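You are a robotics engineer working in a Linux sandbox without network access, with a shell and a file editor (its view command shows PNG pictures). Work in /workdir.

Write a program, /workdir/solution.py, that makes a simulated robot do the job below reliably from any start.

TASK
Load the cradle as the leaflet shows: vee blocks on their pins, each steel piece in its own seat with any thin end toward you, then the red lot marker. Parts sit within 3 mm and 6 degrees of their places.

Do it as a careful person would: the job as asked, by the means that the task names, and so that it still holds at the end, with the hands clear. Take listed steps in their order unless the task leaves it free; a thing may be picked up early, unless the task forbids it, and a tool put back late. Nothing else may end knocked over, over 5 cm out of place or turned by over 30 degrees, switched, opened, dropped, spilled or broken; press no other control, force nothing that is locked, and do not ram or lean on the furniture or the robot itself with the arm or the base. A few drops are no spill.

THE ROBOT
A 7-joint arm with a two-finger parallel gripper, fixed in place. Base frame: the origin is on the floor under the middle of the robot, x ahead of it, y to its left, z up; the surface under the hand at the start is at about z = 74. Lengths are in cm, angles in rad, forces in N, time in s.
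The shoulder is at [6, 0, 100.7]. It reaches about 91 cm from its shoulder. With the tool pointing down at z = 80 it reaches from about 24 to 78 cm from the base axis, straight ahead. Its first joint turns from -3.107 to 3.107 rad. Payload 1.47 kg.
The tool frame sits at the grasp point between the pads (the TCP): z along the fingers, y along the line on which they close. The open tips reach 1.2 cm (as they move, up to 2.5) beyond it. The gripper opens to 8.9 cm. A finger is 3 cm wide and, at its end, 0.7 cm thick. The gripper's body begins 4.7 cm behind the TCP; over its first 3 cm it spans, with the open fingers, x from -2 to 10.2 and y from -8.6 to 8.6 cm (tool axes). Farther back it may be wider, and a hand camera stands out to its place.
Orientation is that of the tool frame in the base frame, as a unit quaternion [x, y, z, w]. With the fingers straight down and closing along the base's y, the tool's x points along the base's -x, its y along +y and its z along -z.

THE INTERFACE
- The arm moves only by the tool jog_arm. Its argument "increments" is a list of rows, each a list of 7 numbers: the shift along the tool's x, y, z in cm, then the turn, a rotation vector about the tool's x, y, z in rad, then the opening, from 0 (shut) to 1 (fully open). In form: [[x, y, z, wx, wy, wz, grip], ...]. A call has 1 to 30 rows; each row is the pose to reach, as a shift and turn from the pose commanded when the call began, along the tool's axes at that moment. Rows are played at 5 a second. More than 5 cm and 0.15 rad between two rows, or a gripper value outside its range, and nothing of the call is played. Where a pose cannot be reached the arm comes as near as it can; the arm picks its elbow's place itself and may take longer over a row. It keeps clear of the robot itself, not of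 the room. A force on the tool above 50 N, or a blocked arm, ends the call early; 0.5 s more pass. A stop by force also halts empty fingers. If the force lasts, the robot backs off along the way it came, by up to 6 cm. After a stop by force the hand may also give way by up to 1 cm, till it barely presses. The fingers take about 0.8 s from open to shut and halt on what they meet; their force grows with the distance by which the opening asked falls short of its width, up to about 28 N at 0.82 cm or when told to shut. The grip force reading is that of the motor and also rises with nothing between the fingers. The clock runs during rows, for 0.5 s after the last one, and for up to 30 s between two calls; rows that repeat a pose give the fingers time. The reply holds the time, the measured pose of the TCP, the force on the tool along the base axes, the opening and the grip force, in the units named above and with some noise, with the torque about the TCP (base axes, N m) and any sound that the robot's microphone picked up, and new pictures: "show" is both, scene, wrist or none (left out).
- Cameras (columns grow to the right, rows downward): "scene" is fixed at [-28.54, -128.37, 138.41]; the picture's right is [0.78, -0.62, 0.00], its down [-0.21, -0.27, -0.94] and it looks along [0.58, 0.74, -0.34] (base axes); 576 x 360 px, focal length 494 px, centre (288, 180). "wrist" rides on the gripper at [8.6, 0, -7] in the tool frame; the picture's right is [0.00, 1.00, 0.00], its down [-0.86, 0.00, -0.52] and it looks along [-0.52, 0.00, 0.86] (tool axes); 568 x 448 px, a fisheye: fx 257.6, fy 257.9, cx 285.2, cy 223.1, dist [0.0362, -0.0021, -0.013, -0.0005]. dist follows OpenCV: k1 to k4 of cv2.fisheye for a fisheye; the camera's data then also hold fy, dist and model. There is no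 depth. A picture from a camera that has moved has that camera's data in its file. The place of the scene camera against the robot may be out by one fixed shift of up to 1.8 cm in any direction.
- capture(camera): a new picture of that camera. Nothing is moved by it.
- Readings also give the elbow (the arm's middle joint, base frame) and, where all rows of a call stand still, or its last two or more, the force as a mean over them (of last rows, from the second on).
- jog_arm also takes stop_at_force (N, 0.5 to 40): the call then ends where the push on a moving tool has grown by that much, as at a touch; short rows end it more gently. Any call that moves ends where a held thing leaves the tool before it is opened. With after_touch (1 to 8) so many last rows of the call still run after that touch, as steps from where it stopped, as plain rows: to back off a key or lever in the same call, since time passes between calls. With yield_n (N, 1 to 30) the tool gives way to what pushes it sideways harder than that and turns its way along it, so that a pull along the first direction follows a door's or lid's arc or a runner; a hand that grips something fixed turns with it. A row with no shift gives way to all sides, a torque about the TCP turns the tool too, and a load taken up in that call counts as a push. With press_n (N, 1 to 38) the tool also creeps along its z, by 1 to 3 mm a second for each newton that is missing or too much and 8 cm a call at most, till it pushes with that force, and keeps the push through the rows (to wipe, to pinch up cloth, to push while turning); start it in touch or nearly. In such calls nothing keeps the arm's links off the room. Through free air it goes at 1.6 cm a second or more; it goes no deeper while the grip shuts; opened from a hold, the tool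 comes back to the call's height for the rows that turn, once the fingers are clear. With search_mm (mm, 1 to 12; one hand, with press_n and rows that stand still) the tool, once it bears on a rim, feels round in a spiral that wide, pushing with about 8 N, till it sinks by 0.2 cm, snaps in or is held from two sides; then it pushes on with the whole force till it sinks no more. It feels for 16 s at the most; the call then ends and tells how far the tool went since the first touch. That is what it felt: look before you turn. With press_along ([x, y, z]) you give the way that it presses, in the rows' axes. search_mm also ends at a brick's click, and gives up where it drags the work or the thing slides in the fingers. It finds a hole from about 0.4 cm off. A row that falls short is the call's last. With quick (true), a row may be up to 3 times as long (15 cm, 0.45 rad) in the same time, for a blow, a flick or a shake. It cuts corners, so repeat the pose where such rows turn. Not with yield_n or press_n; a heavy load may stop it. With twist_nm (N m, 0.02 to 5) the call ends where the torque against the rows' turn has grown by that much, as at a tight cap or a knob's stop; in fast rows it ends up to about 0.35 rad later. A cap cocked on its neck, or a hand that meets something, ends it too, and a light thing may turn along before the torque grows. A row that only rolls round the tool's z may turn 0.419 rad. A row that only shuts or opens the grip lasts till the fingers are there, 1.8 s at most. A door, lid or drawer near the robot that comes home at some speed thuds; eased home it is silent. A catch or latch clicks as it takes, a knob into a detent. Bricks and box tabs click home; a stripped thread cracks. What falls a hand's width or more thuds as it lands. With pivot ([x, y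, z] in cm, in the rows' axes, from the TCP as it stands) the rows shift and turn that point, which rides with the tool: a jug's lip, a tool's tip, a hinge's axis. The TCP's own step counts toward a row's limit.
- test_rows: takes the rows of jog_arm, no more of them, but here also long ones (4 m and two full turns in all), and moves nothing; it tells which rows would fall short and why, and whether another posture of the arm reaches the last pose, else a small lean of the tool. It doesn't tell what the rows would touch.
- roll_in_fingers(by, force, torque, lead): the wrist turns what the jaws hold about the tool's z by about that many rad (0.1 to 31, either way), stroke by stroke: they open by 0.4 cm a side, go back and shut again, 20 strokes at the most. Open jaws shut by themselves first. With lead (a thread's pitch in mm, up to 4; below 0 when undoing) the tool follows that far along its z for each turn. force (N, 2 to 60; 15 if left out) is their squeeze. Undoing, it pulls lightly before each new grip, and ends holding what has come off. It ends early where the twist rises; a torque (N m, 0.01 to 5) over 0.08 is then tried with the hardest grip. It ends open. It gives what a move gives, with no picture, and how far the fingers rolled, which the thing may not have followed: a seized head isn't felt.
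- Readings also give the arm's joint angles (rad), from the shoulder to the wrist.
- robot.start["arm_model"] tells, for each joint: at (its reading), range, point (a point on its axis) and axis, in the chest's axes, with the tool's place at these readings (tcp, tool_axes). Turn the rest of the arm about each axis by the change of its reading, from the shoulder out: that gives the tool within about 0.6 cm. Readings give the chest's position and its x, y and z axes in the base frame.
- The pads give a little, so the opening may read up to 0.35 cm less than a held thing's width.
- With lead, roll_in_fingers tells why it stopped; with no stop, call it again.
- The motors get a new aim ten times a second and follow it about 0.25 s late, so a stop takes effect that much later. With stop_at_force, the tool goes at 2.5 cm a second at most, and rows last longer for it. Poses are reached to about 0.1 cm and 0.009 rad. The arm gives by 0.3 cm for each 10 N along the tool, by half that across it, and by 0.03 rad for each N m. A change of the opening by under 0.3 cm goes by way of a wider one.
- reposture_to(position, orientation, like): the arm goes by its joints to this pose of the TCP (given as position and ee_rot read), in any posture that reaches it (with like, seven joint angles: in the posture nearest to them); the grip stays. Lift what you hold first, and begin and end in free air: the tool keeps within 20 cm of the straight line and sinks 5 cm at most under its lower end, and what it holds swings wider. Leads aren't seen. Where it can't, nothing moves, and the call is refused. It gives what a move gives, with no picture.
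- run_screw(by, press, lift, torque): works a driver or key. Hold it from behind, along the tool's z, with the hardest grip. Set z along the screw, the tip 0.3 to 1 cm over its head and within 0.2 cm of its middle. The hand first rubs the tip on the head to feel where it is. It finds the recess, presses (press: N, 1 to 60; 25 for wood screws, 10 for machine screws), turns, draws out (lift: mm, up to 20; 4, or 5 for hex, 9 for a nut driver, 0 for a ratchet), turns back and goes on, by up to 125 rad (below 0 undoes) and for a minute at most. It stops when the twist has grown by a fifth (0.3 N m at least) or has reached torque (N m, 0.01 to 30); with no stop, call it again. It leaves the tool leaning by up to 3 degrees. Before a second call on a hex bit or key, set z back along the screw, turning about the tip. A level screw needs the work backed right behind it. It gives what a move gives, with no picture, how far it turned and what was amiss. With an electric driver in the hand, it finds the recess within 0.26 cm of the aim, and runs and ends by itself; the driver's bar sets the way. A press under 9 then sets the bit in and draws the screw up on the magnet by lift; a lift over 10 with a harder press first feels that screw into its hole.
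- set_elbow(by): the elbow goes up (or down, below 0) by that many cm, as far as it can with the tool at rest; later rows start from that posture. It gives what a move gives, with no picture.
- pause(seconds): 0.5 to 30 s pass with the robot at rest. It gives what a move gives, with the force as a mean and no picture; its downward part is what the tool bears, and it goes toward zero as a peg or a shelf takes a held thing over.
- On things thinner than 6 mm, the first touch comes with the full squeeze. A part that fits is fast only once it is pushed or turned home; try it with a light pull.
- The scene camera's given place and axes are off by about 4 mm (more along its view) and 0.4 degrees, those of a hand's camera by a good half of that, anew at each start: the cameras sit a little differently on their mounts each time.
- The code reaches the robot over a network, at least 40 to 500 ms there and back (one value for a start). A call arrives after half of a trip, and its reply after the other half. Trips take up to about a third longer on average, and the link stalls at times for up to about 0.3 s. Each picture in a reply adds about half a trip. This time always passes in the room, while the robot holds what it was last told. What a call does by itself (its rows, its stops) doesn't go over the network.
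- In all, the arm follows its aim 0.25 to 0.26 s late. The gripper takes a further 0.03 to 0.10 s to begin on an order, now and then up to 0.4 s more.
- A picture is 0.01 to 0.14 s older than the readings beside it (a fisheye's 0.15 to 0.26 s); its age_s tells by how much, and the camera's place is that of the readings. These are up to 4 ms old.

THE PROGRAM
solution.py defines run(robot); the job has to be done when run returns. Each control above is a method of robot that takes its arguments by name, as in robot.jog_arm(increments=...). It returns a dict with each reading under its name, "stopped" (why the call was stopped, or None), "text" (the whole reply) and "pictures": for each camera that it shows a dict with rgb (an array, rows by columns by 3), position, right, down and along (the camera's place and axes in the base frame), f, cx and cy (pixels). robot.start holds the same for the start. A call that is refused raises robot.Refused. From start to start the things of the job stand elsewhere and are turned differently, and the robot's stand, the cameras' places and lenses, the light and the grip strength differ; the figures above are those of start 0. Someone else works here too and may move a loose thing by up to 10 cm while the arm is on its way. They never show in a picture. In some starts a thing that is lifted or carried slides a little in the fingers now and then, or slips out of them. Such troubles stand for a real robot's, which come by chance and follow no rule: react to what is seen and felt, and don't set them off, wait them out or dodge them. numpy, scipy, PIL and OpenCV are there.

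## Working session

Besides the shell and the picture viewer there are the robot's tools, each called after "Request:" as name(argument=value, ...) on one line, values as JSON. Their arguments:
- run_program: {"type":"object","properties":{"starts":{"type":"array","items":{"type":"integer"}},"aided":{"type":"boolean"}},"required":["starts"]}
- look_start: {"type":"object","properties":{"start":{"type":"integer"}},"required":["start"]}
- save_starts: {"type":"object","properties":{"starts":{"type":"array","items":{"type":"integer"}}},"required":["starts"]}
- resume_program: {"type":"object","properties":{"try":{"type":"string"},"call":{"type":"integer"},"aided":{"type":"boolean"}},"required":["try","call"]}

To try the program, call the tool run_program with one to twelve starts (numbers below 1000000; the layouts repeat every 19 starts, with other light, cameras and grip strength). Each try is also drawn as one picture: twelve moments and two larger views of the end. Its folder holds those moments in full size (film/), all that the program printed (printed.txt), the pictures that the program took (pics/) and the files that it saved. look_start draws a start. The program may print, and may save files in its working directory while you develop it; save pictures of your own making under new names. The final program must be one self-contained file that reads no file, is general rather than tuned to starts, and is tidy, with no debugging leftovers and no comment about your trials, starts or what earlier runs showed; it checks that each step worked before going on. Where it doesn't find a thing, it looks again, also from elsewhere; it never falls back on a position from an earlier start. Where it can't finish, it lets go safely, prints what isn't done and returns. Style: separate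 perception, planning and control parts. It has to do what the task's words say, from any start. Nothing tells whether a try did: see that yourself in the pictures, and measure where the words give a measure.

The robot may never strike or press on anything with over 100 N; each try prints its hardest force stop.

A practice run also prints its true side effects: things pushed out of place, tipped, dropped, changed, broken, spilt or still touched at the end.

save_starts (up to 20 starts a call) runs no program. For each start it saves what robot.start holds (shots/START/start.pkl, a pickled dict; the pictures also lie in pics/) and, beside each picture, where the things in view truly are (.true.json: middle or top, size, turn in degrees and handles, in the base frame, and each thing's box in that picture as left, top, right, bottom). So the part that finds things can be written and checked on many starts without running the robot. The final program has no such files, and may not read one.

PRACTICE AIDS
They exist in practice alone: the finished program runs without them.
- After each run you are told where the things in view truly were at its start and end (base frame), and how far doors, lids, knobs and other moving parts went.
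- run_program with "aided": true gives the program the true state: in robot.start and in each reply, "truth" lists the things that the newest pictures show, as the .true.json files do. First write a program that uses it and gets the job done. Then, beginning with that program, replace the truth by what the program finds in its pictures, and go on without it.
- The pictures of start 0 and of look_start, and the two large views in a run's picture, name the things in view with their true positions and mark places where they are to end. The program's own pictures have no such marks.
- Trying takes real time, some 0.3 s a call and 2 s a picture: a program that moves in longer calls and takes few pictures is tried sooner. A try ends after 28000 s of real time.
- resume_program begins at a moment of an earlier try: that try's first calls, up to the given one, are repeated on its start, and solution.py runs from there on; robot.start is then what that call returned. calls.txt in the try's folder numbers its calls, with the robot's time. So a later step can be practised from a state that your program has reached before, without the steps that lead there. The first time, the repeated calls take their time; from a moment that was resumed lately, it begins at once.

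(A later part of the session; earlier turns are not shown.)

Request:
run_program(starts=[95,96,97,98,99,100,101,102,103,104,105,106])

```text
start 95: the program ran to its end; ended at 655 s after 251 calls; force stops 0; side effects: none; picture: runs/028_start95/film.png
truly, at the start (base frame, cm): low vee block middle [81.9, 17.7, 75.3], turned 5.0 degrees; low vee block middle [40.4, 26.6, 75.3], turned -179.0 degrees; low vee block middle [46.3, 10.3, 75.3], turned -131.0 degrees; low vee block middle [72.9, 18.6, 75.3], turned 76.0 degrees; low vee block middle [42.1, 2.0, 75.3], turned -54.0 degrees; low vee block middle [67.2, 29.7, 75.3], turned 126.0 degrees; low vee block middle [48.1, -6.5, 75.3], turned 161.0 degrees; high vee block middle [37.0, -7.4, 75.6], turned -131.0 degrees; high vee block middle [64.4, 19.2, 75.6], turned -83.0 degrees; low vee block middle [57.1, 13.8, 75.3], turned -5.0 degrees; lot marker middle [48.9, 0.7, 76.2], turned 173.0 degrees; dark round blank middle [64.5, -33.4, 75.7], turned -116.0 degrees; bright round blank middle [46.0, -17.4, 75.3], turned 126.0 degrees; rusty stepped blank middle [68.2, -18.8, 75.5], turned 1.0 degrees; rusty stepped blank middle [40.6, -32.0, 75.5], turned 127.0 degrees; flanged shaft middle [64.1, -52.5, 75.7], turned 67.0 degrees
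truly, at the end (base frame, cm): low vee block middle [54.9, -4.8, 77.7], turned 90.0 degrees; low vee block middle [54.9, 1.4, 77.7], turned -90.0 degrees; low vee block middle [63.3, -17.2, 77.7], turned -90.0 degrees; low vee block middle [63.3, -23.4, 77.7], turned 90.0 degrees; low vee block middle [63.3, -11.0, 77.7], turned 90.0 degrees; low vee block middle [54.9, -23.4, 77.7], turned -90.0 degrees; low vee block middle [63.3, -4.8, 77.7], turned -90.0 degrees; high vee block middle [54.9, -11.0, 78.0], turned -90.0 degrees; high vee block middle [54.9, -17.2, 78.0], turned -90.0 degrees; low vee block middle [63.3, 1.4, 77.7], turned 90.0 degrees; lot marker middle [59.1, 6.0, 78.6], turned -126.0 degrees; dark round blank middle [59.2, 1.4, 79.6], turned -90.0 degrees; bright round blank middle [59.2, -4.8, 79.5], turned 90.0 degrees; rusty stepped blank middle [59.1, -11.0, 79.7], turned -90.0 degrees; rusty stepped blank middle [59.1, -17.2, 79.7], turned -90.0 degrees; flanged shaft middle [59.1, -23.4, 79.4], turned -90.0 degrees
The cradle is loaded.

start 96: the program ran to its end; ended at 701 s after 270 calls; force stops 0; side effects: none; picture: runs/028_start96/film.png
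truly, at the start (base frame, cm): low vee block middle [48.4, 30.8, 75.3], turned 5.0 degrees; low vee block middle [41.2, -10.0, 75.3], turned -105.0 degrees; low vee block middle [40.9, 22.6, 75.3], turned -139.0 degrees; low vee block middle [66.2, 15.0, 75.3], turned 15.0 degrees; low vee block middle [40.1, -2.7, 75.3], turned 0.0 degrees; low vee block middle [45.9, 12.8, 75.3], turned -127.0 degrees; low vee block middle [56.8, 21.8, 75.3], turned 111.0 degrees; high vee block middle [75.4, 19.9, 75.6], turned 159.0 degrees; high vee block middle [50.9, 19.1, 75.6], turned 43.0 degrees; low vee block middle [66.4, 24.6, 75.3], turned -128.0 degrees; lot marker middle [70.4, -11.2, 76.2], turned 133.0 degrees; dark round blank middle [65.9, -50.2, 76.7], turned -152.0 degrees; bright round blank middle [43.0, -32.0, 75.3], turned 107.0 degrees; rusty stepped blank middle [43.6, -25.7, 75.5], turned 90.0 degrees; rusty stepped blank middle [50.2, -57.7, 76.3], turned -169.0 degrees; flanged shaft middle [58.5, -47.6, 76.6], turned 17.0 degrees
truly, at the end (base frame, cm): low vee block middle [54.9, -23.4, 77.7], turned 90.0 degrees; low vee block middle [63.3, -4.8, 77.7], turned 90.0 degrees; low vee block middle [54.9, 1.4, 77.7], turned -90.0 degrees; low vee block middle [63.3, 1.4, 77.7], turned 90.0 degrees; low vee block middle [63.3, -11.0, 77.7], turned 90.0 degrees; low vee block middle [63.3, -17.2, 77.7], turned -90.0 degrees; low vee block middle [63.3, -23.4, 77.7], turned 90.0 degrees; high vee block middle [54.9, -17.2, 78.0], turned -90.0 degrees; high vee block middle [54.9, -11.0, 78.0], turned 90.0 degrees; low vee block middle [54.9, -4.8, 77.7], turned -90.0 degrees; lot marker middle [59.1, 6.0, 78.6], turned -138.0 degrees; dark round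 blank middle [59.1, 1.4, 79.6], turned -90.0 degrees; bright round blank middle [59.1, -4.8, 79.5], turned 90.0 degrees; rusty stepped blank middle [59.0, -11.0, 79.7], turned -90.0 degrees; rusty stepped blank middle [59.0, -17.2, 79.7], turned -90.0 degrees; flanged shaft middle [59.1, -23.4, 79.4], turned -90.0 degrees
The cradle is loaded.

start 97: the program ran to its end; ended at 705 s after 255 calls; force stops 0; side effects: none; picture: runs/028_start97/film.png
truly, at the start (base frame, cm): low vee block middle [48.3, 2.5, 75.3], turned -36.0 degrees; low vee block middle [59.2, -17.0, 75.3], turned 8.0 degrees; low vee block middle [34.6, -12.4, 75.3], turned -50.0 degrees; low vee block middle [30.9, 14.0, 75.3], turned -105.0 degrees; low vee block middle [30.1, -22.4, 75.3], turned -88.0 degrees; low vee block middle [60.2, -7.0, 75.3], turned 0.0 degrees; low vee block middle [59.3, 1.9, 75.3], turned 101.0 degrees; high vee block middle [27.7, -7.0, 75.6], turned 69.0 degrees; high vee block middle [40.1, 5.0, 75.6], turned 75.0 degrees; low vee block middle [63.9, 15.0, 75.3], turned 169.0 degrees; lot marker middle [66.9, 2.6, 76.2], turned 96.0 degrees; dark round blank middle [63.3, -58.0, 75.4], turned 176.0 degrees; bright round blank middle [30.9, -61.7, 76.7], turned -1.0 degrees; rusty stepped blank middle [55.5, -54.4, 76.3], turned -17.0 degrees; rusty stepped blank middle [27.1, -41.9, 75.5], turned 12.0 degrees; flanged shaft middle [37.5, -38.3, 75.4], turned -139.0 degrees
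truly, at the end (base frame, cm): low vee block middle [44.9, -13.6, 77.7], turned 90.0 degrees; low vee block middle [53.3, -13.6, 77.7], turned -90.0 degrees; low vee block middle [53.3, -26.0, 77.7], turned 90.0 degrees; low vee block middle [44.9, -19.8, 77.7], turned -90.0 degrees; low vee block middle [53.3, -32.2, 77.7], turned 90.0 degrees; low vee block middle [53.3, -19.8, 77.7], turned 90.0 degrees; low vee block middle [53.3, -38.4, 77.7], turned -90.0 degrees; high vee block middle [44.9, -26.0, 78.0], turned 90.0 degrees; high vee block middle [44.9, -32.2, 78.0], turned 90.0 degrees; low vee block middle [44.9, -38.4, 77.7], turned -90.0 degrees; lot marker middle [49.1, -9.0, 78.6], turned -174.0 degrees; dark round blank middle [49.0, -13.6, 79.6], turned -90.0 degrees; bright round blank middle [49.1, -19.8, 79.5], turned 90.0 degrees; rusty stepped blank middle [49.0, -32.2, 79.7], turned -90.0 degrees; rusty stepped blank middle [49.0, -26.0, 79.7], turned -90.0 degrees; flanged shaft middle [49.2, -38.4, 79.4], turned -90.0 degrees
The cradle is loaded.

start 98: the program ran to its end; ended at 655 s after 290 calls; force stops 0; side effects: none; picture: runs/028_start98/film.png
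truly, at the start (base frame, cm): low vee block middle [38.2, -4.6, 75.3], turned -67.0 degrees; low vee block middle [49.9, 24.0, 75.3], turned -71.0 degrees; low vee block middle [34.1, 7.1, 75.3], turned -104.0 degrees; low vee block middle [39.8, 4.8, 75.3], turned 52.0 degrees; low vee block middle [56.7, 12.0, 75.3], turned -68.0 degrees; low vee block middle [45.3, 17.8, 75.3], turned -167.0 degrees; low vee block middle [36.1, 14.6, 75.3], turned 88.0 degrees; high vee block middle [28.5, 1.5, 75.6], turned -115.0 degrees; high vee block middle [59.9, 28.8, 75.6], turned 122.0 degrees; low vee block middle [40.5, 22.9, 75.3], turned -153.0 degrees; lot marker middle [59.3, -6.2, 76.2], turned -71.0 degrees; dark round blank middle [50.8, -49.8, 76.8], turned 4.0 degrees; bright round blank middle [35.2, -35.2, 75.3], turned -50.0 degrees; rusty stepped blank middle [58.1, -38.9, 75.5], turned 2.0 degrees; rusty stepped blank middle [38.5, -51.9, 76.9], turned 4.0 degrees; flanged shaft middle [33.7, -15.1, 75.4], turned -55.0 degrees
truly, at the end (base frame, cm): low vee block middle [53.3, -3.6, 77.7], turned 90.0 degrees; low vee block middle [44.9, -28.4, 77.7], turned -90.0 degrees; low vee block middle [53.3, -22.2, 77.7], turned -90.0 degrees; low vee block middle [53.3, -9.8, 77.7], turned 90.0 degrees; low vee block middle [53.3, -16.0, 77.7], turned 90.0 degrees; low vee block middle [44.9, -3.6, 77.7], turned -90.0 degrees; low vee block middle [53.3, -28.4, 77.7], turned 90.0 degrees; high vee block middle [44.9, -16.0, 78.0], turned -90.0 degrees; high vee block middle [44.9, -22.2, 78.0], turned 90.0 degrees; low vee block middle [44.9, -9.8, 77.7], turned -90.0 degrees; lot marker middle [49.1, 1.0, 78.6], turned -176.0 degrees; dark round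 blank middle [49.1, -3.6, 79.6], turned 90.0 degrees; bright round blank middle [49.1, -9.8, 79.5], turned 90.0 degrees; rusty stepped blank middle [49.2, -16.0, 79.7], turned -90.0 degrees; rusty stepped blank middle [49.0, -22.2, 79.7], turned -90.0 degrees; flanged shaft middle [49.2, -28.4, 79.4], turned -90.0 degrees
low vee block for far pins 4: it is not between the fingers
high vee block for near pins 4: stopped in row 1: the held thing left the tool
high vee block for near pins 4: it is no longer where it was seen
The cradle is loaded.

start 99: the program ran to its end; ended at 763 s after 289 calls; force stops 0; side effects: none; picture: runs/028_start99/film.png
truly, at the start (base frame, cm): low vee block middle [64.9, 18.1, 75.3], turned -164.0 degrees; low vee block middle [47.6, -13.2, 75.3], turned -49.0 degrees; low vee block middle [75.8, 20.9, 75.3], turned 79.0 degrees; low vee block middle [70.8, -1.9, 75.3], turned 153.0 degrees; low vee block middle [38.2, -17.4, 75.3], turned 104.0 degrees; low vee block middle [38.5, 6.0, 75.3], turned -95.0 degrees; low vee block middle [39.6, -6.4, 75.3], turned -112.0 degrees; high vee block middle [46.6, -5.1, 75.6], turned -81.0 degrees; high vee block middle [55.6, 23.7, 75.6], turned 57.0 degrees; low vee block middle [50.1, -20.0, 75.3], turned 83.0 degrees; lot marker middle [49.8, 8.2, 76.2], turned 125.0 degrees; dark round blank middle [63.2, -37.8, 75.7], turned 100.0 degrees; bright round blank middle [44.5, -56.9, 75.9], turned -80.0 degrees; rusty stepped blank middle [75.9, -45.9, 75.7], turned 106.0 degrees; rusty stepped blank middle [51.9, -44.2, 76.1], turned 100.0 degrees; flanged shaft middle [42.8, -28.9, 75.4], turned -174.0 degrees
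truly, at the end (base frame, cm): low vee block middle [54.9, -9.8, 77.7], turned -90.0 degrees; low vee block middle [63.3, -9.8, 77.7], turned 90.0 degrees; low vee block middle [54.9, -28.4, 77.7], turned 90.0 degrees; low vee block middle [63.3, -3.6, 77.7], turned 90.0 degrees; low vee block middle [63.3, -22.2, 77.7], turned -90.0 degrees; low vee block middle [54.9, -3.6, 77.7], turned -90.0 degrees; low vee block middle [63.3, -28.4, 77.7], turned -90.0 degrees; high vee block middle [54.9, -16.0, 78.0], turned 90.0 degrees; high vee block middle [54.9, -22.2, 78.0], turned 90.0 degrees; low vee block middle [63.3, -16.0, 77.7], turned 90.0 degrees; lot marker middle [59.1, 1.0, 78.6], turned -161.0 degrees; dark round blank middle [59.0, -3.6, 79.6], turned -90.0 degrees; bright round blank middle [59.2, -9.8, 79.5], turned 90.0 degrees; rusty stepped blank middle [59.2, -22.2, 79.7], turned -90.0 degrees; rusty stepped blank middle [59.1, -16.0, 79.7], turned -90.0 degrees; flanged shaft middle [59.2, -28.4, 79.4], turned -90.0 degrees
low vee block for far pins 3: stopped in row 11: the held thing left the tool
The cradle is loaded.

start 100: the program ran to its end; ended at 959 s after 288 calls; force stops 0; side effects: none; picture: runs/028_start100/film.png
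truly, at the start (base frame, cm): low vee block middle [37.3, 60.8, 75.3], turned -119.0 degrees; low vee block middle [54.8, 25.1, 75.3], turned 59.0 degrees; low vee block middle [46.8, 56.2, 75.3], turned 121.0 degrees; low vee block middle [32.4, 60.1, 75.3], turned 85.0 degrees; low vee block middle [44.8, 49.2, 75.3], turned -107.0 degrees; low vee block middle [32.7, 30.9, 75.3], turned -18.0 degrees; low vee block middle [54.1, 32.3, 75.3], turned 130.0 degrees; high vee block middle [30.1, 49.9, 75.6], turned 93.0 degrees; high vee block middle [28.3, 22.9, 75.6], turned -170.0 degrees; low vee block middle [53.7, 43.9, 75.3], turned 149.0 degrees; lot marker middle [53.2, 66.3, 76.2], turned -67.0 degrees; dark round blank middle [33.3, 1.6, 75.4], turned -11.0 degrees; bright round blank middle [30.8, 14.9, 75.3], turned -97.0 degrees; rusty stepped blank middle [41.7, -15.1, 76.1], turned -91.0 degrees; rusty stepped blank middle [31.8, -22.7, 76.0], turned -166.0 degrees; flanged shaft middle [63.6, -11.1, 75.4], turned -134.0 degrees
truly, at the end (base frame, cm): low vee block middle [39.9, 31.4, 77.7], turned -90.0 degrees; low vee block middle [48.3, 25.2, 77.7], turned 90.0 degrees; low vee block middle [48.3, 6.6, 77.7], turned 90.0 degrees; low vee block middle [39.9, 25.2, 77.7], turned 90.0 degrees; low vee block middle [48.3, 12.8, 77.7], turned -90.0 degrees; low vee block middle [39.9, 6.6, 77.7], turned 90.0 degrees; low vee block middle [48.3, 31.4, 77.7], turned 90.0 degrees; high vee block middle [39.9, 12.8, 78.0], turned 90.0 degrees; high vee block middle [39.9, 19.0, 78.0], turned -90.0 degrees; low vee block middle [48.3, 19.0, 77.7], turned -90.0 degrees; lot marker middle [44.1, 36.0, 78.6], turned 174.0 degrees; dark round blank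 middle [44.2, 31.4, 79.6], turned -90.0 degrees; bright round blank middle [44.1, 25.2, 79.5], turned -90.0 degrees; rusty stepped blank middle [44.2, 12.8, 79.7], turned -90.0 degrees; rusty stepped blank middle [44.1, 19.0, 79.7], turned -90.0 degrees; flanged shaft middle [44.3, 6.6, 79.4], turned -90.0 degrees
low vee block for far pins 3: stopped in row 1: the held thing left the tool
low vee block for near pins 1: it has slipped in the fingers
The cradle is loaded.

start 101: the program ran to its end; ended at 673 s after 260 calls; force stops 0; side effects: none; picture: runs/028_start101/film.png
truly, at the start (base frame, cm): low vee block middle [42.0, -12.5, 75.3], turned 161.0 degrees; low vee block middle [42.2, 7.9, 75.3], turned -61.0 degrees; low vee block middle [54.2, 14.1, 75.3], turned -161.0 degrees; low vee block middle [59.6, 3.7, 75.3], turned 107.0 degrees; low vee block middle [36.3, 24.8, 75.3], turned -35.0 degrees; low vee block middle [35.4, 12.9, 75.3], turned 25.0 degrees; high vee block middle [70.3, 20.3, 75.6], turned 105.0 degrees; high vee block middle [42.1, 0.4, 75.6], turned -70.0 degrees; low vee block middle [33.8, -12.9, 75.3], turned -60.0 degrees; lot marker middle [38.5, -5.5, 76.2], turned 123.0 degrees; dark round blank middle [57.0, -46.4, 75.4], turned -92.0 degrees; bright round blank middle [35.0, -69.1, 75.3], turned -82.0 degrees; rusty stepped blank middle [57.5, -62.8, 76.1], turned 159.0 degrees; rusty stepped blank middle [37.6, -34.9, 75.5], turned -160.0 degrees; flanged shaft middle [39.5, -53.7, 76.0], turned -94.0 degrees; notched board middle [47.0, -54.2, 74.9], turned -7.0 degrees
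truly, at the end (base frame, cm): low vee block middle [58.3, -14.8, 77.7], turned -90.0 degrees; low vee block middle [58.3, -27.2, 77.7], turned 90.0 degrees; low vee block middle [49.9, -33.4, 77.7], turned 90.0 degrees; low vee block middle [58.3, -33.4, 77.7], turned -90.0 degrees; low vee block middle [58.3, -8.6, 77.7], turned -90.0 degrees; low vee block middle [49.9, -14.8, 77.7], turned 90.0 degrees; low vee block middle [49.9, -8.6, 77.7], turned 90.0 degrees; high vee block middle [49.9, -27.2, 78.0], turned 90.0 degrees; high vee block middle [49.9, -21.0, 78.0], turned 90.0 degrees; low vee block middle [58.3, -21.0, 77.7], turned 90.0 degrees; lot marker middle [54.1, -4.0, 78.6], turned -174.0 degrees; dark round blank middle [53.9, -8.6, 79.6], turned -90.0 degrees; bright round blank middle [54.0, -14.8, 79.5], turned -90.0 degrees; rusty stepped blank middle [54.1, -27.2, 79.7], turned -90.0 degrees; rusty stepped blank middle [53.9, -21.0, 79.7], turned -90.0 degrees; flanged shaft middle [54.2, -33.4, 79.4], turned -90.0 degrees
The cradle is loaded.

start 102: the program ran to its end; ended at 664 s after 241 calls; force stops 0; side effects: none; picture: runs/028_start102/film.png
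truly, at the start (base frame, cm): low vee block middle [38.7, 11.7, 75.3], turned -81.0 degrees; low vee block middle [46.6, 32.9, 75.3], turned -112.0 degrees; low vee block middle [62.8, 2.5, 75.3], turned 74.0 degrees; low vee block middle [78.6, 17.9, 75.3], turned -136.0 degrees; low vee block middle [35.5, 22.8, 75.3], turned 110.0 degrees; low vee block middle [40.3, 25.6, 75.3], turned 92.0 degrees; low vee block middle [42.7, 6.2, 75.3], turned 160.0 degrees; high vee block middle [65.7, 22.7, 75.6], turned 130.0 degrees; high vee block middle [52.1, 19.3, 75.6], turned 48.0 degrees; low vee block middle [68.4, 15.5, 75.3], turned 136.0 degrees; lot marker middle [41.9, -2.8, 76.2], turned 162.0 degrees; dark round blank middle [37.8, -24.1, 75.4], turned -112.0 degrees; bright round blank middle [36.5, -37.2, 75.9], turned 97.0 degrees; rusty stepped blank middle [68.2, -50.3, 75.5], turned 166.0 degrees; rusty stepped blank middle [42.8, -31.5, 75.5], turned 90.0 degrees; flanged shaft middle [38.4, -52.0, 75.8], turned 105.0 degrees
truly, at the end (base frame, cm): low vee block middle [58.3, -17.2, 77.7], turned -90.0 degrees; low vee block middle [49.9, -4.8, 77.7], turned -90.0 degrees; low vee block middle [58.3, 1.4, 77.7], turned 90.0 degrees; low vee block middle [49.9, -23.4, 77.7], turned -90.0 degrees; low vee block middle [58.3, -23.4, 77.7], turned 90.0 degrees; low vee block middle [49.9, 1.4, 77.7], turned 90.0 degrees; low vee block middle [58.3, -4.8, 77.7], turned -90.0 degrees; high vee block middle [49.9, -17.2, 78.0], turned -90.0 degrees; high vee block middle [49.9, -11.0, 78.0], turned 90.0 degrees; low vee block middle [58.3, -11.0, 77.7], turned 90.0 degrees; lot marker middle [54.1, 6.0, 78.6], turned -18.0 degrees; dark round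 blank middle [54.0, 1.4, 79.6], turned -90.0 degrees; bright round blank middle [54.1, -4.8, 79.5], turned 90.0 degrees; rusty stepped blank middle [54.0, -17.2, 79.7], turned -90.0 degrees; rusty stepped blank middle [54.0, -11.0, 79.7], turned -90.0 degrees; flanged shaft middle [54.2, -23.4, 79.4], turned -90.0 degrees
The cradle is loaded.

start 103: the program ran to its end; ended at 847 s after 311 calls; force stops 0; side effects: none; picture: runs/028_start103/film.png
truly, at the start (base frame, cm): low vee block middle [56.0, 16.4, 75.3], turned -21.0 degrees; low vee block middle [39.8, 6.1, 75.3], turned 175.0 degrees; low vee block middle [63.4, 28.7, 75.3], turned -113.0 degrees; low vee block middle [68.3, 18.1, 75.3], turned -177.0 degrees; low vee block middle [39.7, -11.0, 75.3], turned -33.0 degrees; low vee block middle [43.6, 29.1, 75.3], turned -15.0 degrees; low vee block middle [46.1, -17.3, 75.3], turned 154.0 degrees; high vee block middle [68.4, -7.9, 75.6], turned -84.0 degrees; high vee block middle [47.8, 18.7, 75.6], turned 3.0 degrees; low vee block middle [51.5, 28.3, 75.3], turned 102.0 degrees; lot marker middle [48.2, 0.3, 76.2], turned -115.0 degrees; dark round blank middle [58.9, -38.9, 75.4], turned -101.0 degrees; bright round blank middle [41.0, -23.5, 75.3], turned -101.0 degrees; rusty stepped blank middle [69.2, -57.1, 76.1], turned -170.0 degrees; rusty stepped blank middle [51.8, -47.1, 76.1], turned -94.0 degrees; flanged shaft middle [63.2, -49.0, 76.6], turned -10.0 degrees
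truly, at the end (base frame, cm): low vee block middle [63.3, 1.4, 77.7], turned 90.0 degrees; low vee block middle [63.3, -17.2, 77.7], turned -90.0 degrees; low vee block middle [54.9, -4.8, 77.7], turned -90.0 degrees; low vee block middle [63.3, -23.4, 77.7], turned 90.0 degrees; low vee block middle [63.3, -11.0, 77.7], turned 90.0 degrees; low vee block middle [54.9, -23.4, 77.7], turned 90.0 degrees; low vee block middle [63.3, -4.8, 77.7], turned -90.0 degrees; high vee block middle [54.9, -11.0, 78.0], turned 90.0 degrees; high vee block middle [54.9, -17.2, 78.0], turned 90.0 degrees; low vee block middle [54.9, 1.4, 77.7], turned 90.0 degrees; lot marker middle [59.1, 6.1, 78.6], turned -69.0 degrees; dark round blank middle [59.1, 1.4, 79.6], turned 90.0 degrees; bright round blank middle [59.0, -4.8, 79.5], turned -90.0 degrees; rusty stepped blank middle [59.1, -17.2, 79.7], turned -90.0 degrees; rusty stepped blank middle [59.1, -11.0, 79.7], turned -90.0 degrees; flanged shaft middle [59.2, -23.4, 79.4], turned -90.0 degrees
low vee block for far pins 5: stopped in row 12: the held thing left the tool
The cradle is loaded.

start 104: the program ran to its end; ended at 956 s after 295 calls; force stops 0; side effects: none; picture: runs/028_start104/film.png
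truly, at the start (base frame, cm): low vee block middle [67.9, -8.2, 75.3], turned -130.0 degrees; low vee block middle [42.1, 14.5, 75.3], turned -93.0 degrees; low vee block middle [40.0, -18.1, 75.3], turned 64.0 degrees; low vee block middle [59.1, 4.3, 75.3], turned 157.0 degrees; low vee block middle [34.0, 11.7, 75.3], turned 41.0 degrees; low vee block middle [60.7, -13.3, 75.3], turned 88.0 degrees; low vee block middle [49.4, 20.7, 75.3], turned 100.0 degrees; high vee block middle [33.1, -10.7, 75.6], turned -123.0 degrees; high vee block middle [38.3, 1.9, 75.6], turned 166.0 degrees; low vee block middle [79.8, 11.6, 75.3], turned -118.0 degrees; lot marker middle [50.5, 7.7, 76.2], turned 111.0 degrees; dark round blank middle [55.3, -58.5, 76.6], turned 10.0 degrees; bright round blank middle [40.5, -30.1, 75.3], turned -40.0 degrees; rusty stepped blank middle [60.9, -54.1, 76.9], turned 8.0 degrees; rusty stepped blank middle [68.5, -56.4, 75.5], turned -4.0 degrees; flanged shaft middle [41.7, -45.8, 75.8], turned 66.0 degrees
truly, at the end (base frame, cm): low vee block middle [58.3, -8.6, 77.7], turned 90.0 degrees; low vee block middle [58.3, -27.2, 77.7], turned -90.0 degrees; low vee block middle [58.3, -14.8, 77.7], turned -90.0 degrees; low vee block middle [58.3, -21.0, 77.7], turned -90.0 degrees; low vee block middle [58.3, -33.4, 77.7], turned 90.0 degrees; low vee block middle [49.9, -33.4, 77.7], turned -90.0 degrees; low vee block middle [49.9, -8.6, 77.7], turned 90.0 degrees; high vee block middle [49.9, -21.0, 78.0], turned 90.0 degrees; high vee block middle [49.9, -27.2, 78.0], turned -90.0 degrees; low vee block middle [49.9, -14.8, 77.7], turned 90.0 degrees; lot marker middle [54.1, -4.0, 78.6], turned -173.0 degrees; dark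 round blank middle [54.1, -8.6, 79.6], turned -90.0 degrees; bright round blank middle [54.0, -14.8, 79.5], turned 90.0 degrees; rusty stepped blank middle [54.1, -21.0, 79.7], turned -90.0 degrees; rusty stepped blank middle [54.1, -27.2, 79.7], turned -90.0 degrees; flanged shaft middle [54.1, -33.4, 79.4], turned -90.0 degrees
low vee block for far pins 2: stopped in row 8: the held thing left the tool
high vee block for near pins 3: stopped in row 8: the held thing left the tool
The cradle is loaded.

start 105: the program ran to its end; ended at 829 s after 303 calls; force stops 0; side effects: none; picture: runs/028_start105/film.png
truly, at the start (base frame, cm): low vee block middle [27.2, 1.2, 75.3], turned 77.0 degrees; low vee block middle [63.6, -13.3, 75.3], turned -59.0 degrees; low vee block middle [79.3, 7.7, 75.3], turned -32.0 degrees; low vee block middle [67.7, 5.0, 75.3], turned 176.0 degrees; low vee block middle [57.4, 13.8, 75.3], turned -147.0 degrees; low vee block middle [32.7, -2.7, 75.3], turned 163.0 degrees; low vee block middle [51.4, 2.7, 75.3], turned 16.0 degrees; high vee block middle [37.9, 22.5, 75.6], turned -16.0 degrees; high vee block middle [69.6, 21.5, 75.6], turned 56.0 degrees; low vee block middle [58.9, -0.4, 75.3], turned 109.0 degrees; lot marker middle [39.8, -6.9, 76.2], turned -26.0 degrees; dark round blank middle [33.2, -37.7, 75.4], turned 163.0 degrees; bright round blank middle [43.8, -63.0, 75.3], turned 95.0 degrees; rusty stepped blank middle [65.0, -51.5, 75.5], turned 13.0 degrees; rusty stepped blank middle [30.9, -23.6, 75.5], turned -131.0 degrees; flanged shaft middle [53.8, -43.7, 75.4], turned 91.0 degrees
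truly, at the end (base frame, cm): low vee block middle [44.9, -8.6, 77.7], turned 90.0 degrees; low vee block middle [53.3, -14.8, 77.7], turned -90.0 degrees; low vee block middle [44.9, -33.4, 77.7], turned -90.0 degrees; low vee block middle [53.3, -33.4, 77.7], turned 90.0 degrees; low vee block middle [44.9, -14.8, 77.7], turned -90.0 degrees; low vee block middle [53.3, -27.2, 77.7], turned -90.0 degrees; low vee block middle [53.3, -21.0, 77.7], turned 90.0 degrees; high vee block middle [44.9, -21.0, 78.0], turned -90.0 degrees; high vee block middle [44.9, -27.2, 78.0], turned -90.0 degrees; low vee block middle [53.3, -8.6, 77.7], turned -90.0 degrees; lot marker middle [49.1, -4.0, 78.6], turned 62.0 degrees; dark round blank middle [49.1, -8.6, 79.6], turned -90.0 degrees; bright round blank middle [49.0, -14.8, 79.5], turned 90.0 degrees; rusty stepped blank middle [49.0, -27.2, 79.7], turned -90.0 degrees; rusty stepped blank middle [49.0, -21.0, 79.7], turned -90.0 degrees; flanged shaft middle [49.1, -33.4, 79.4], turned 90.0 degrees
high vee block for near pins 3: stopped in row 7: the held thing left the tool
high vee block for near pins 4: stopped in row 13: the held thing left the tool
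The cradle is loaded.

start 106: the program ran to its end; ended at 761 s after 277 calls; force stops 0; side effects: none; picture: runs/028_start106/film.png
truly, at the start (base frame, cm): low vee block middle [68.7, 18.8, 75.3], turned 114.0 degrees; low vee block middle [58.2, 16.4, 75.3], turned -75.0 degrees; low vee block middle [68.6, -0.2, 75.3], turned 19.0 degrees; low vee block middle [82.9, 32.2, 75.3], turned 53.0 degrees; low vee block middle [47.6, 27.9, 75.3], turned 3.0 degrees; low vee block middle [66.7, 12.2, 75.3], turned 170.0 degrees; low vee block middle [52.7, 21.8, 75.3], turned -68.0 degrees; high vee block middle [42.1, 11.3, 75.6], turned -14.0 degrees; high vee block middle [46.6, 1.4, 75.6], turned 33.0 degrees; low vee block middle [41.3, 20.8, 75.3], turned 10.0 degrees; lot marker middle [51.6, 33.4, 76.2], turned -14.0 degrees; dark round blank middle [47.2, -49.8, 76.6], turned -178.0 degrees; bright round blank middle [45.8, -39.6, 75.9], turned -98.0 degrees; rusty stepped blank middle [69.0, -36.6, 75.5], turned -11.0 degrees; rusty stepped blank middle [36.6, -26.1, 75.5], turned 171.0 degrees; flanged shaft middle [53.8, -32.5, 75.4], turned 85.0 degrees
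truly, at the end (base frame, cm): low vee block middle [63.3, -17.2, 77.7], turned 90.0 degrees; low vee block middle [63.3, -23.4, 77.7], turned -90.0 degrees; low vee block middle [63.3, 1.4, 77.7], turned 90.0 degrees; low vee block middle [54.9, -23.4, 77.7], turned 90.0 degrees; low vee block middle [54.9, -4.8, 77.7], turned 90.0 degrees; low vee block middle [63.3, -4.8, 77.7], turned -90.0 degrees; low vee block middle [63.3, -11.0, 77.7], turned -90.0 degrees; high vee block middle [54.9, -17.2, 78.0], turned 90.0 degrees; high vee block middle [54.9, -11.0, 78.0], turned 90.0 degrees; low vee block middle [54.9, 1.4, 77.7], turned 90.0 degrees; lot marker middle [59.1, 6.0, 78.6], turned 46.0 degrees; dark round blank middle [59.1, 1.4, 79.6], turned -90.0 degrees; bright round blank middle [59.1, -4.8, 79.5], turned -90.0 degrees; rusty stepped blank middle [59.2, -17.2, 79.7], turned -90.0 degrees; rusty stepped blank middle [59.2, -11.0, 79.7], turned -90.0 degrees; flanged shaft middle [59.3, -23.4, 79.4], turned -90.0 degrees
low vee block for far pins 3: it is not between the fingers
low vee block for far pins 4: stopped in row 15: the held thing left the tool
The cradle is loaded.
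```

```bash
cd /workdir && cat > dev/ends.py <<'E'
import sys,glob,json,cv2,numpy as np
# top-down rectification of the last centre close-up of each try: robot is at the bottom
tiles=[]
for d in sorted(glob.glob(f'/workdir/runs/{sys.argv[1]}_start*'),key=lambda s:int(s.split('start')[1])):
    if len(sys.argv)>2 and d.split('start')[1] not in sys.argv[2:]: continue
    ps=sorted(glob.glob(d+'/pics/*_wrist.png'),key=lambda s:int(s.split('/')[-1].split('_')[0]))
    im=cv2.imread(ps[-2])[90:340,50:520]
    cv2.putText(im,d.split('start')[1],(4,20),0,0.7,(0,0,255),2); tiles.append(im)
while len(tiles)%3: tiles.append(tiles[0]*0)
cv2.imwrite('/workdir/tmp/ends.png',np.vstack([np.hstack(tiles[i:i+3]) for i in range(0,len(tiles),3)]))
E
python dev/ends.py 028
```

```text
(no output)
```

View /workdir/tmp/ends.png

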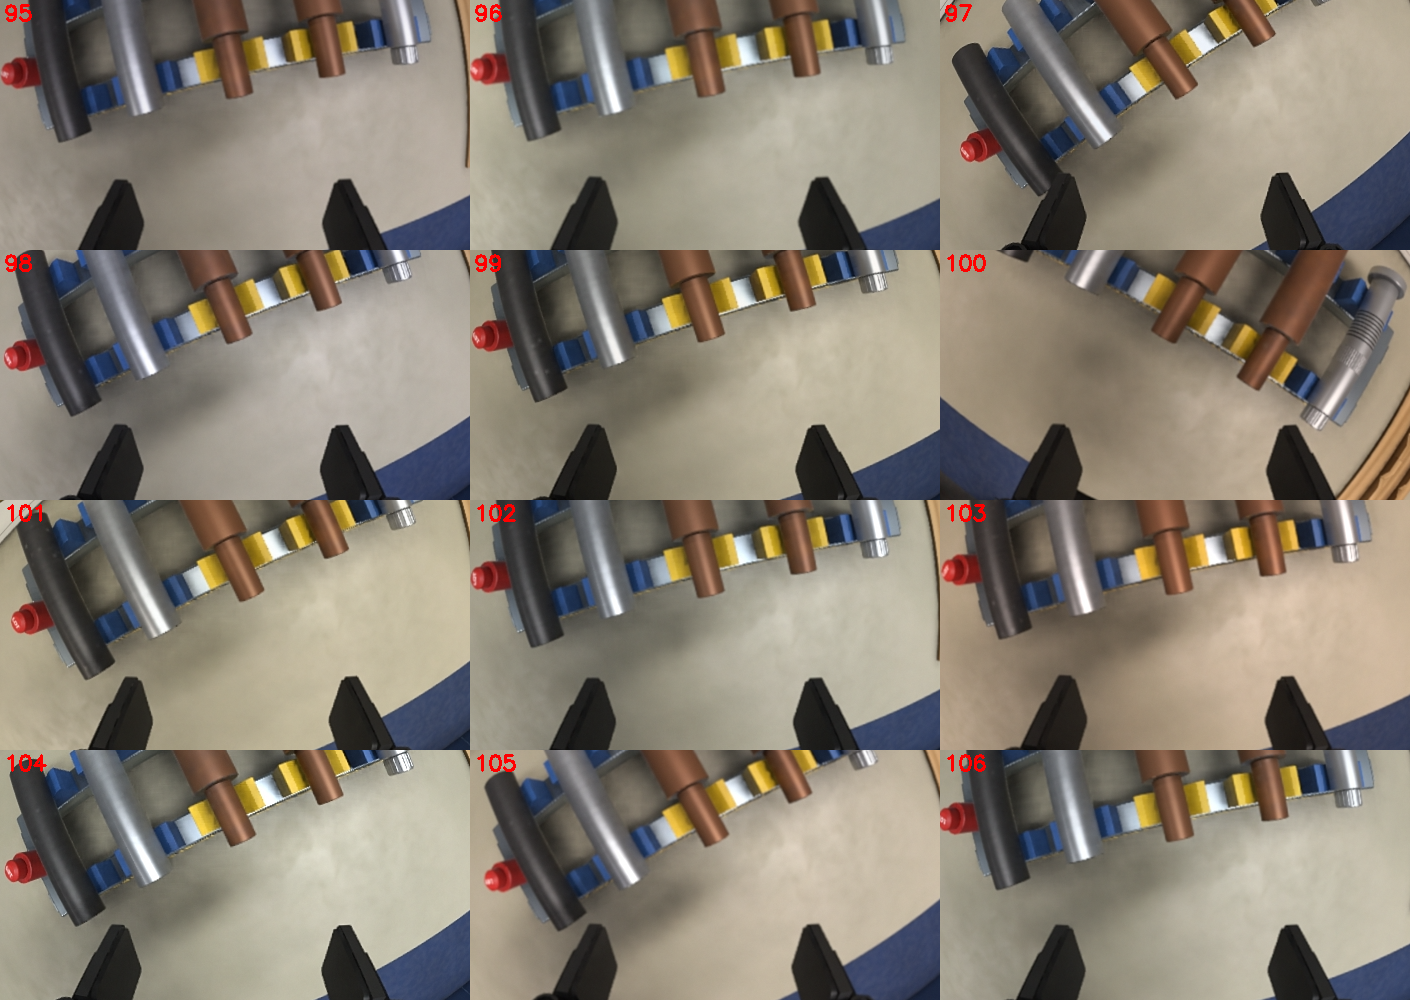

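```bash
cd /workdir && cp "$(ls runs/028_start105/pics/*_wrist.png | sort -V | tail -1)" tmp/m1.png; cp solution.py tmp/final_v1.py
```

```text
(no output)
```

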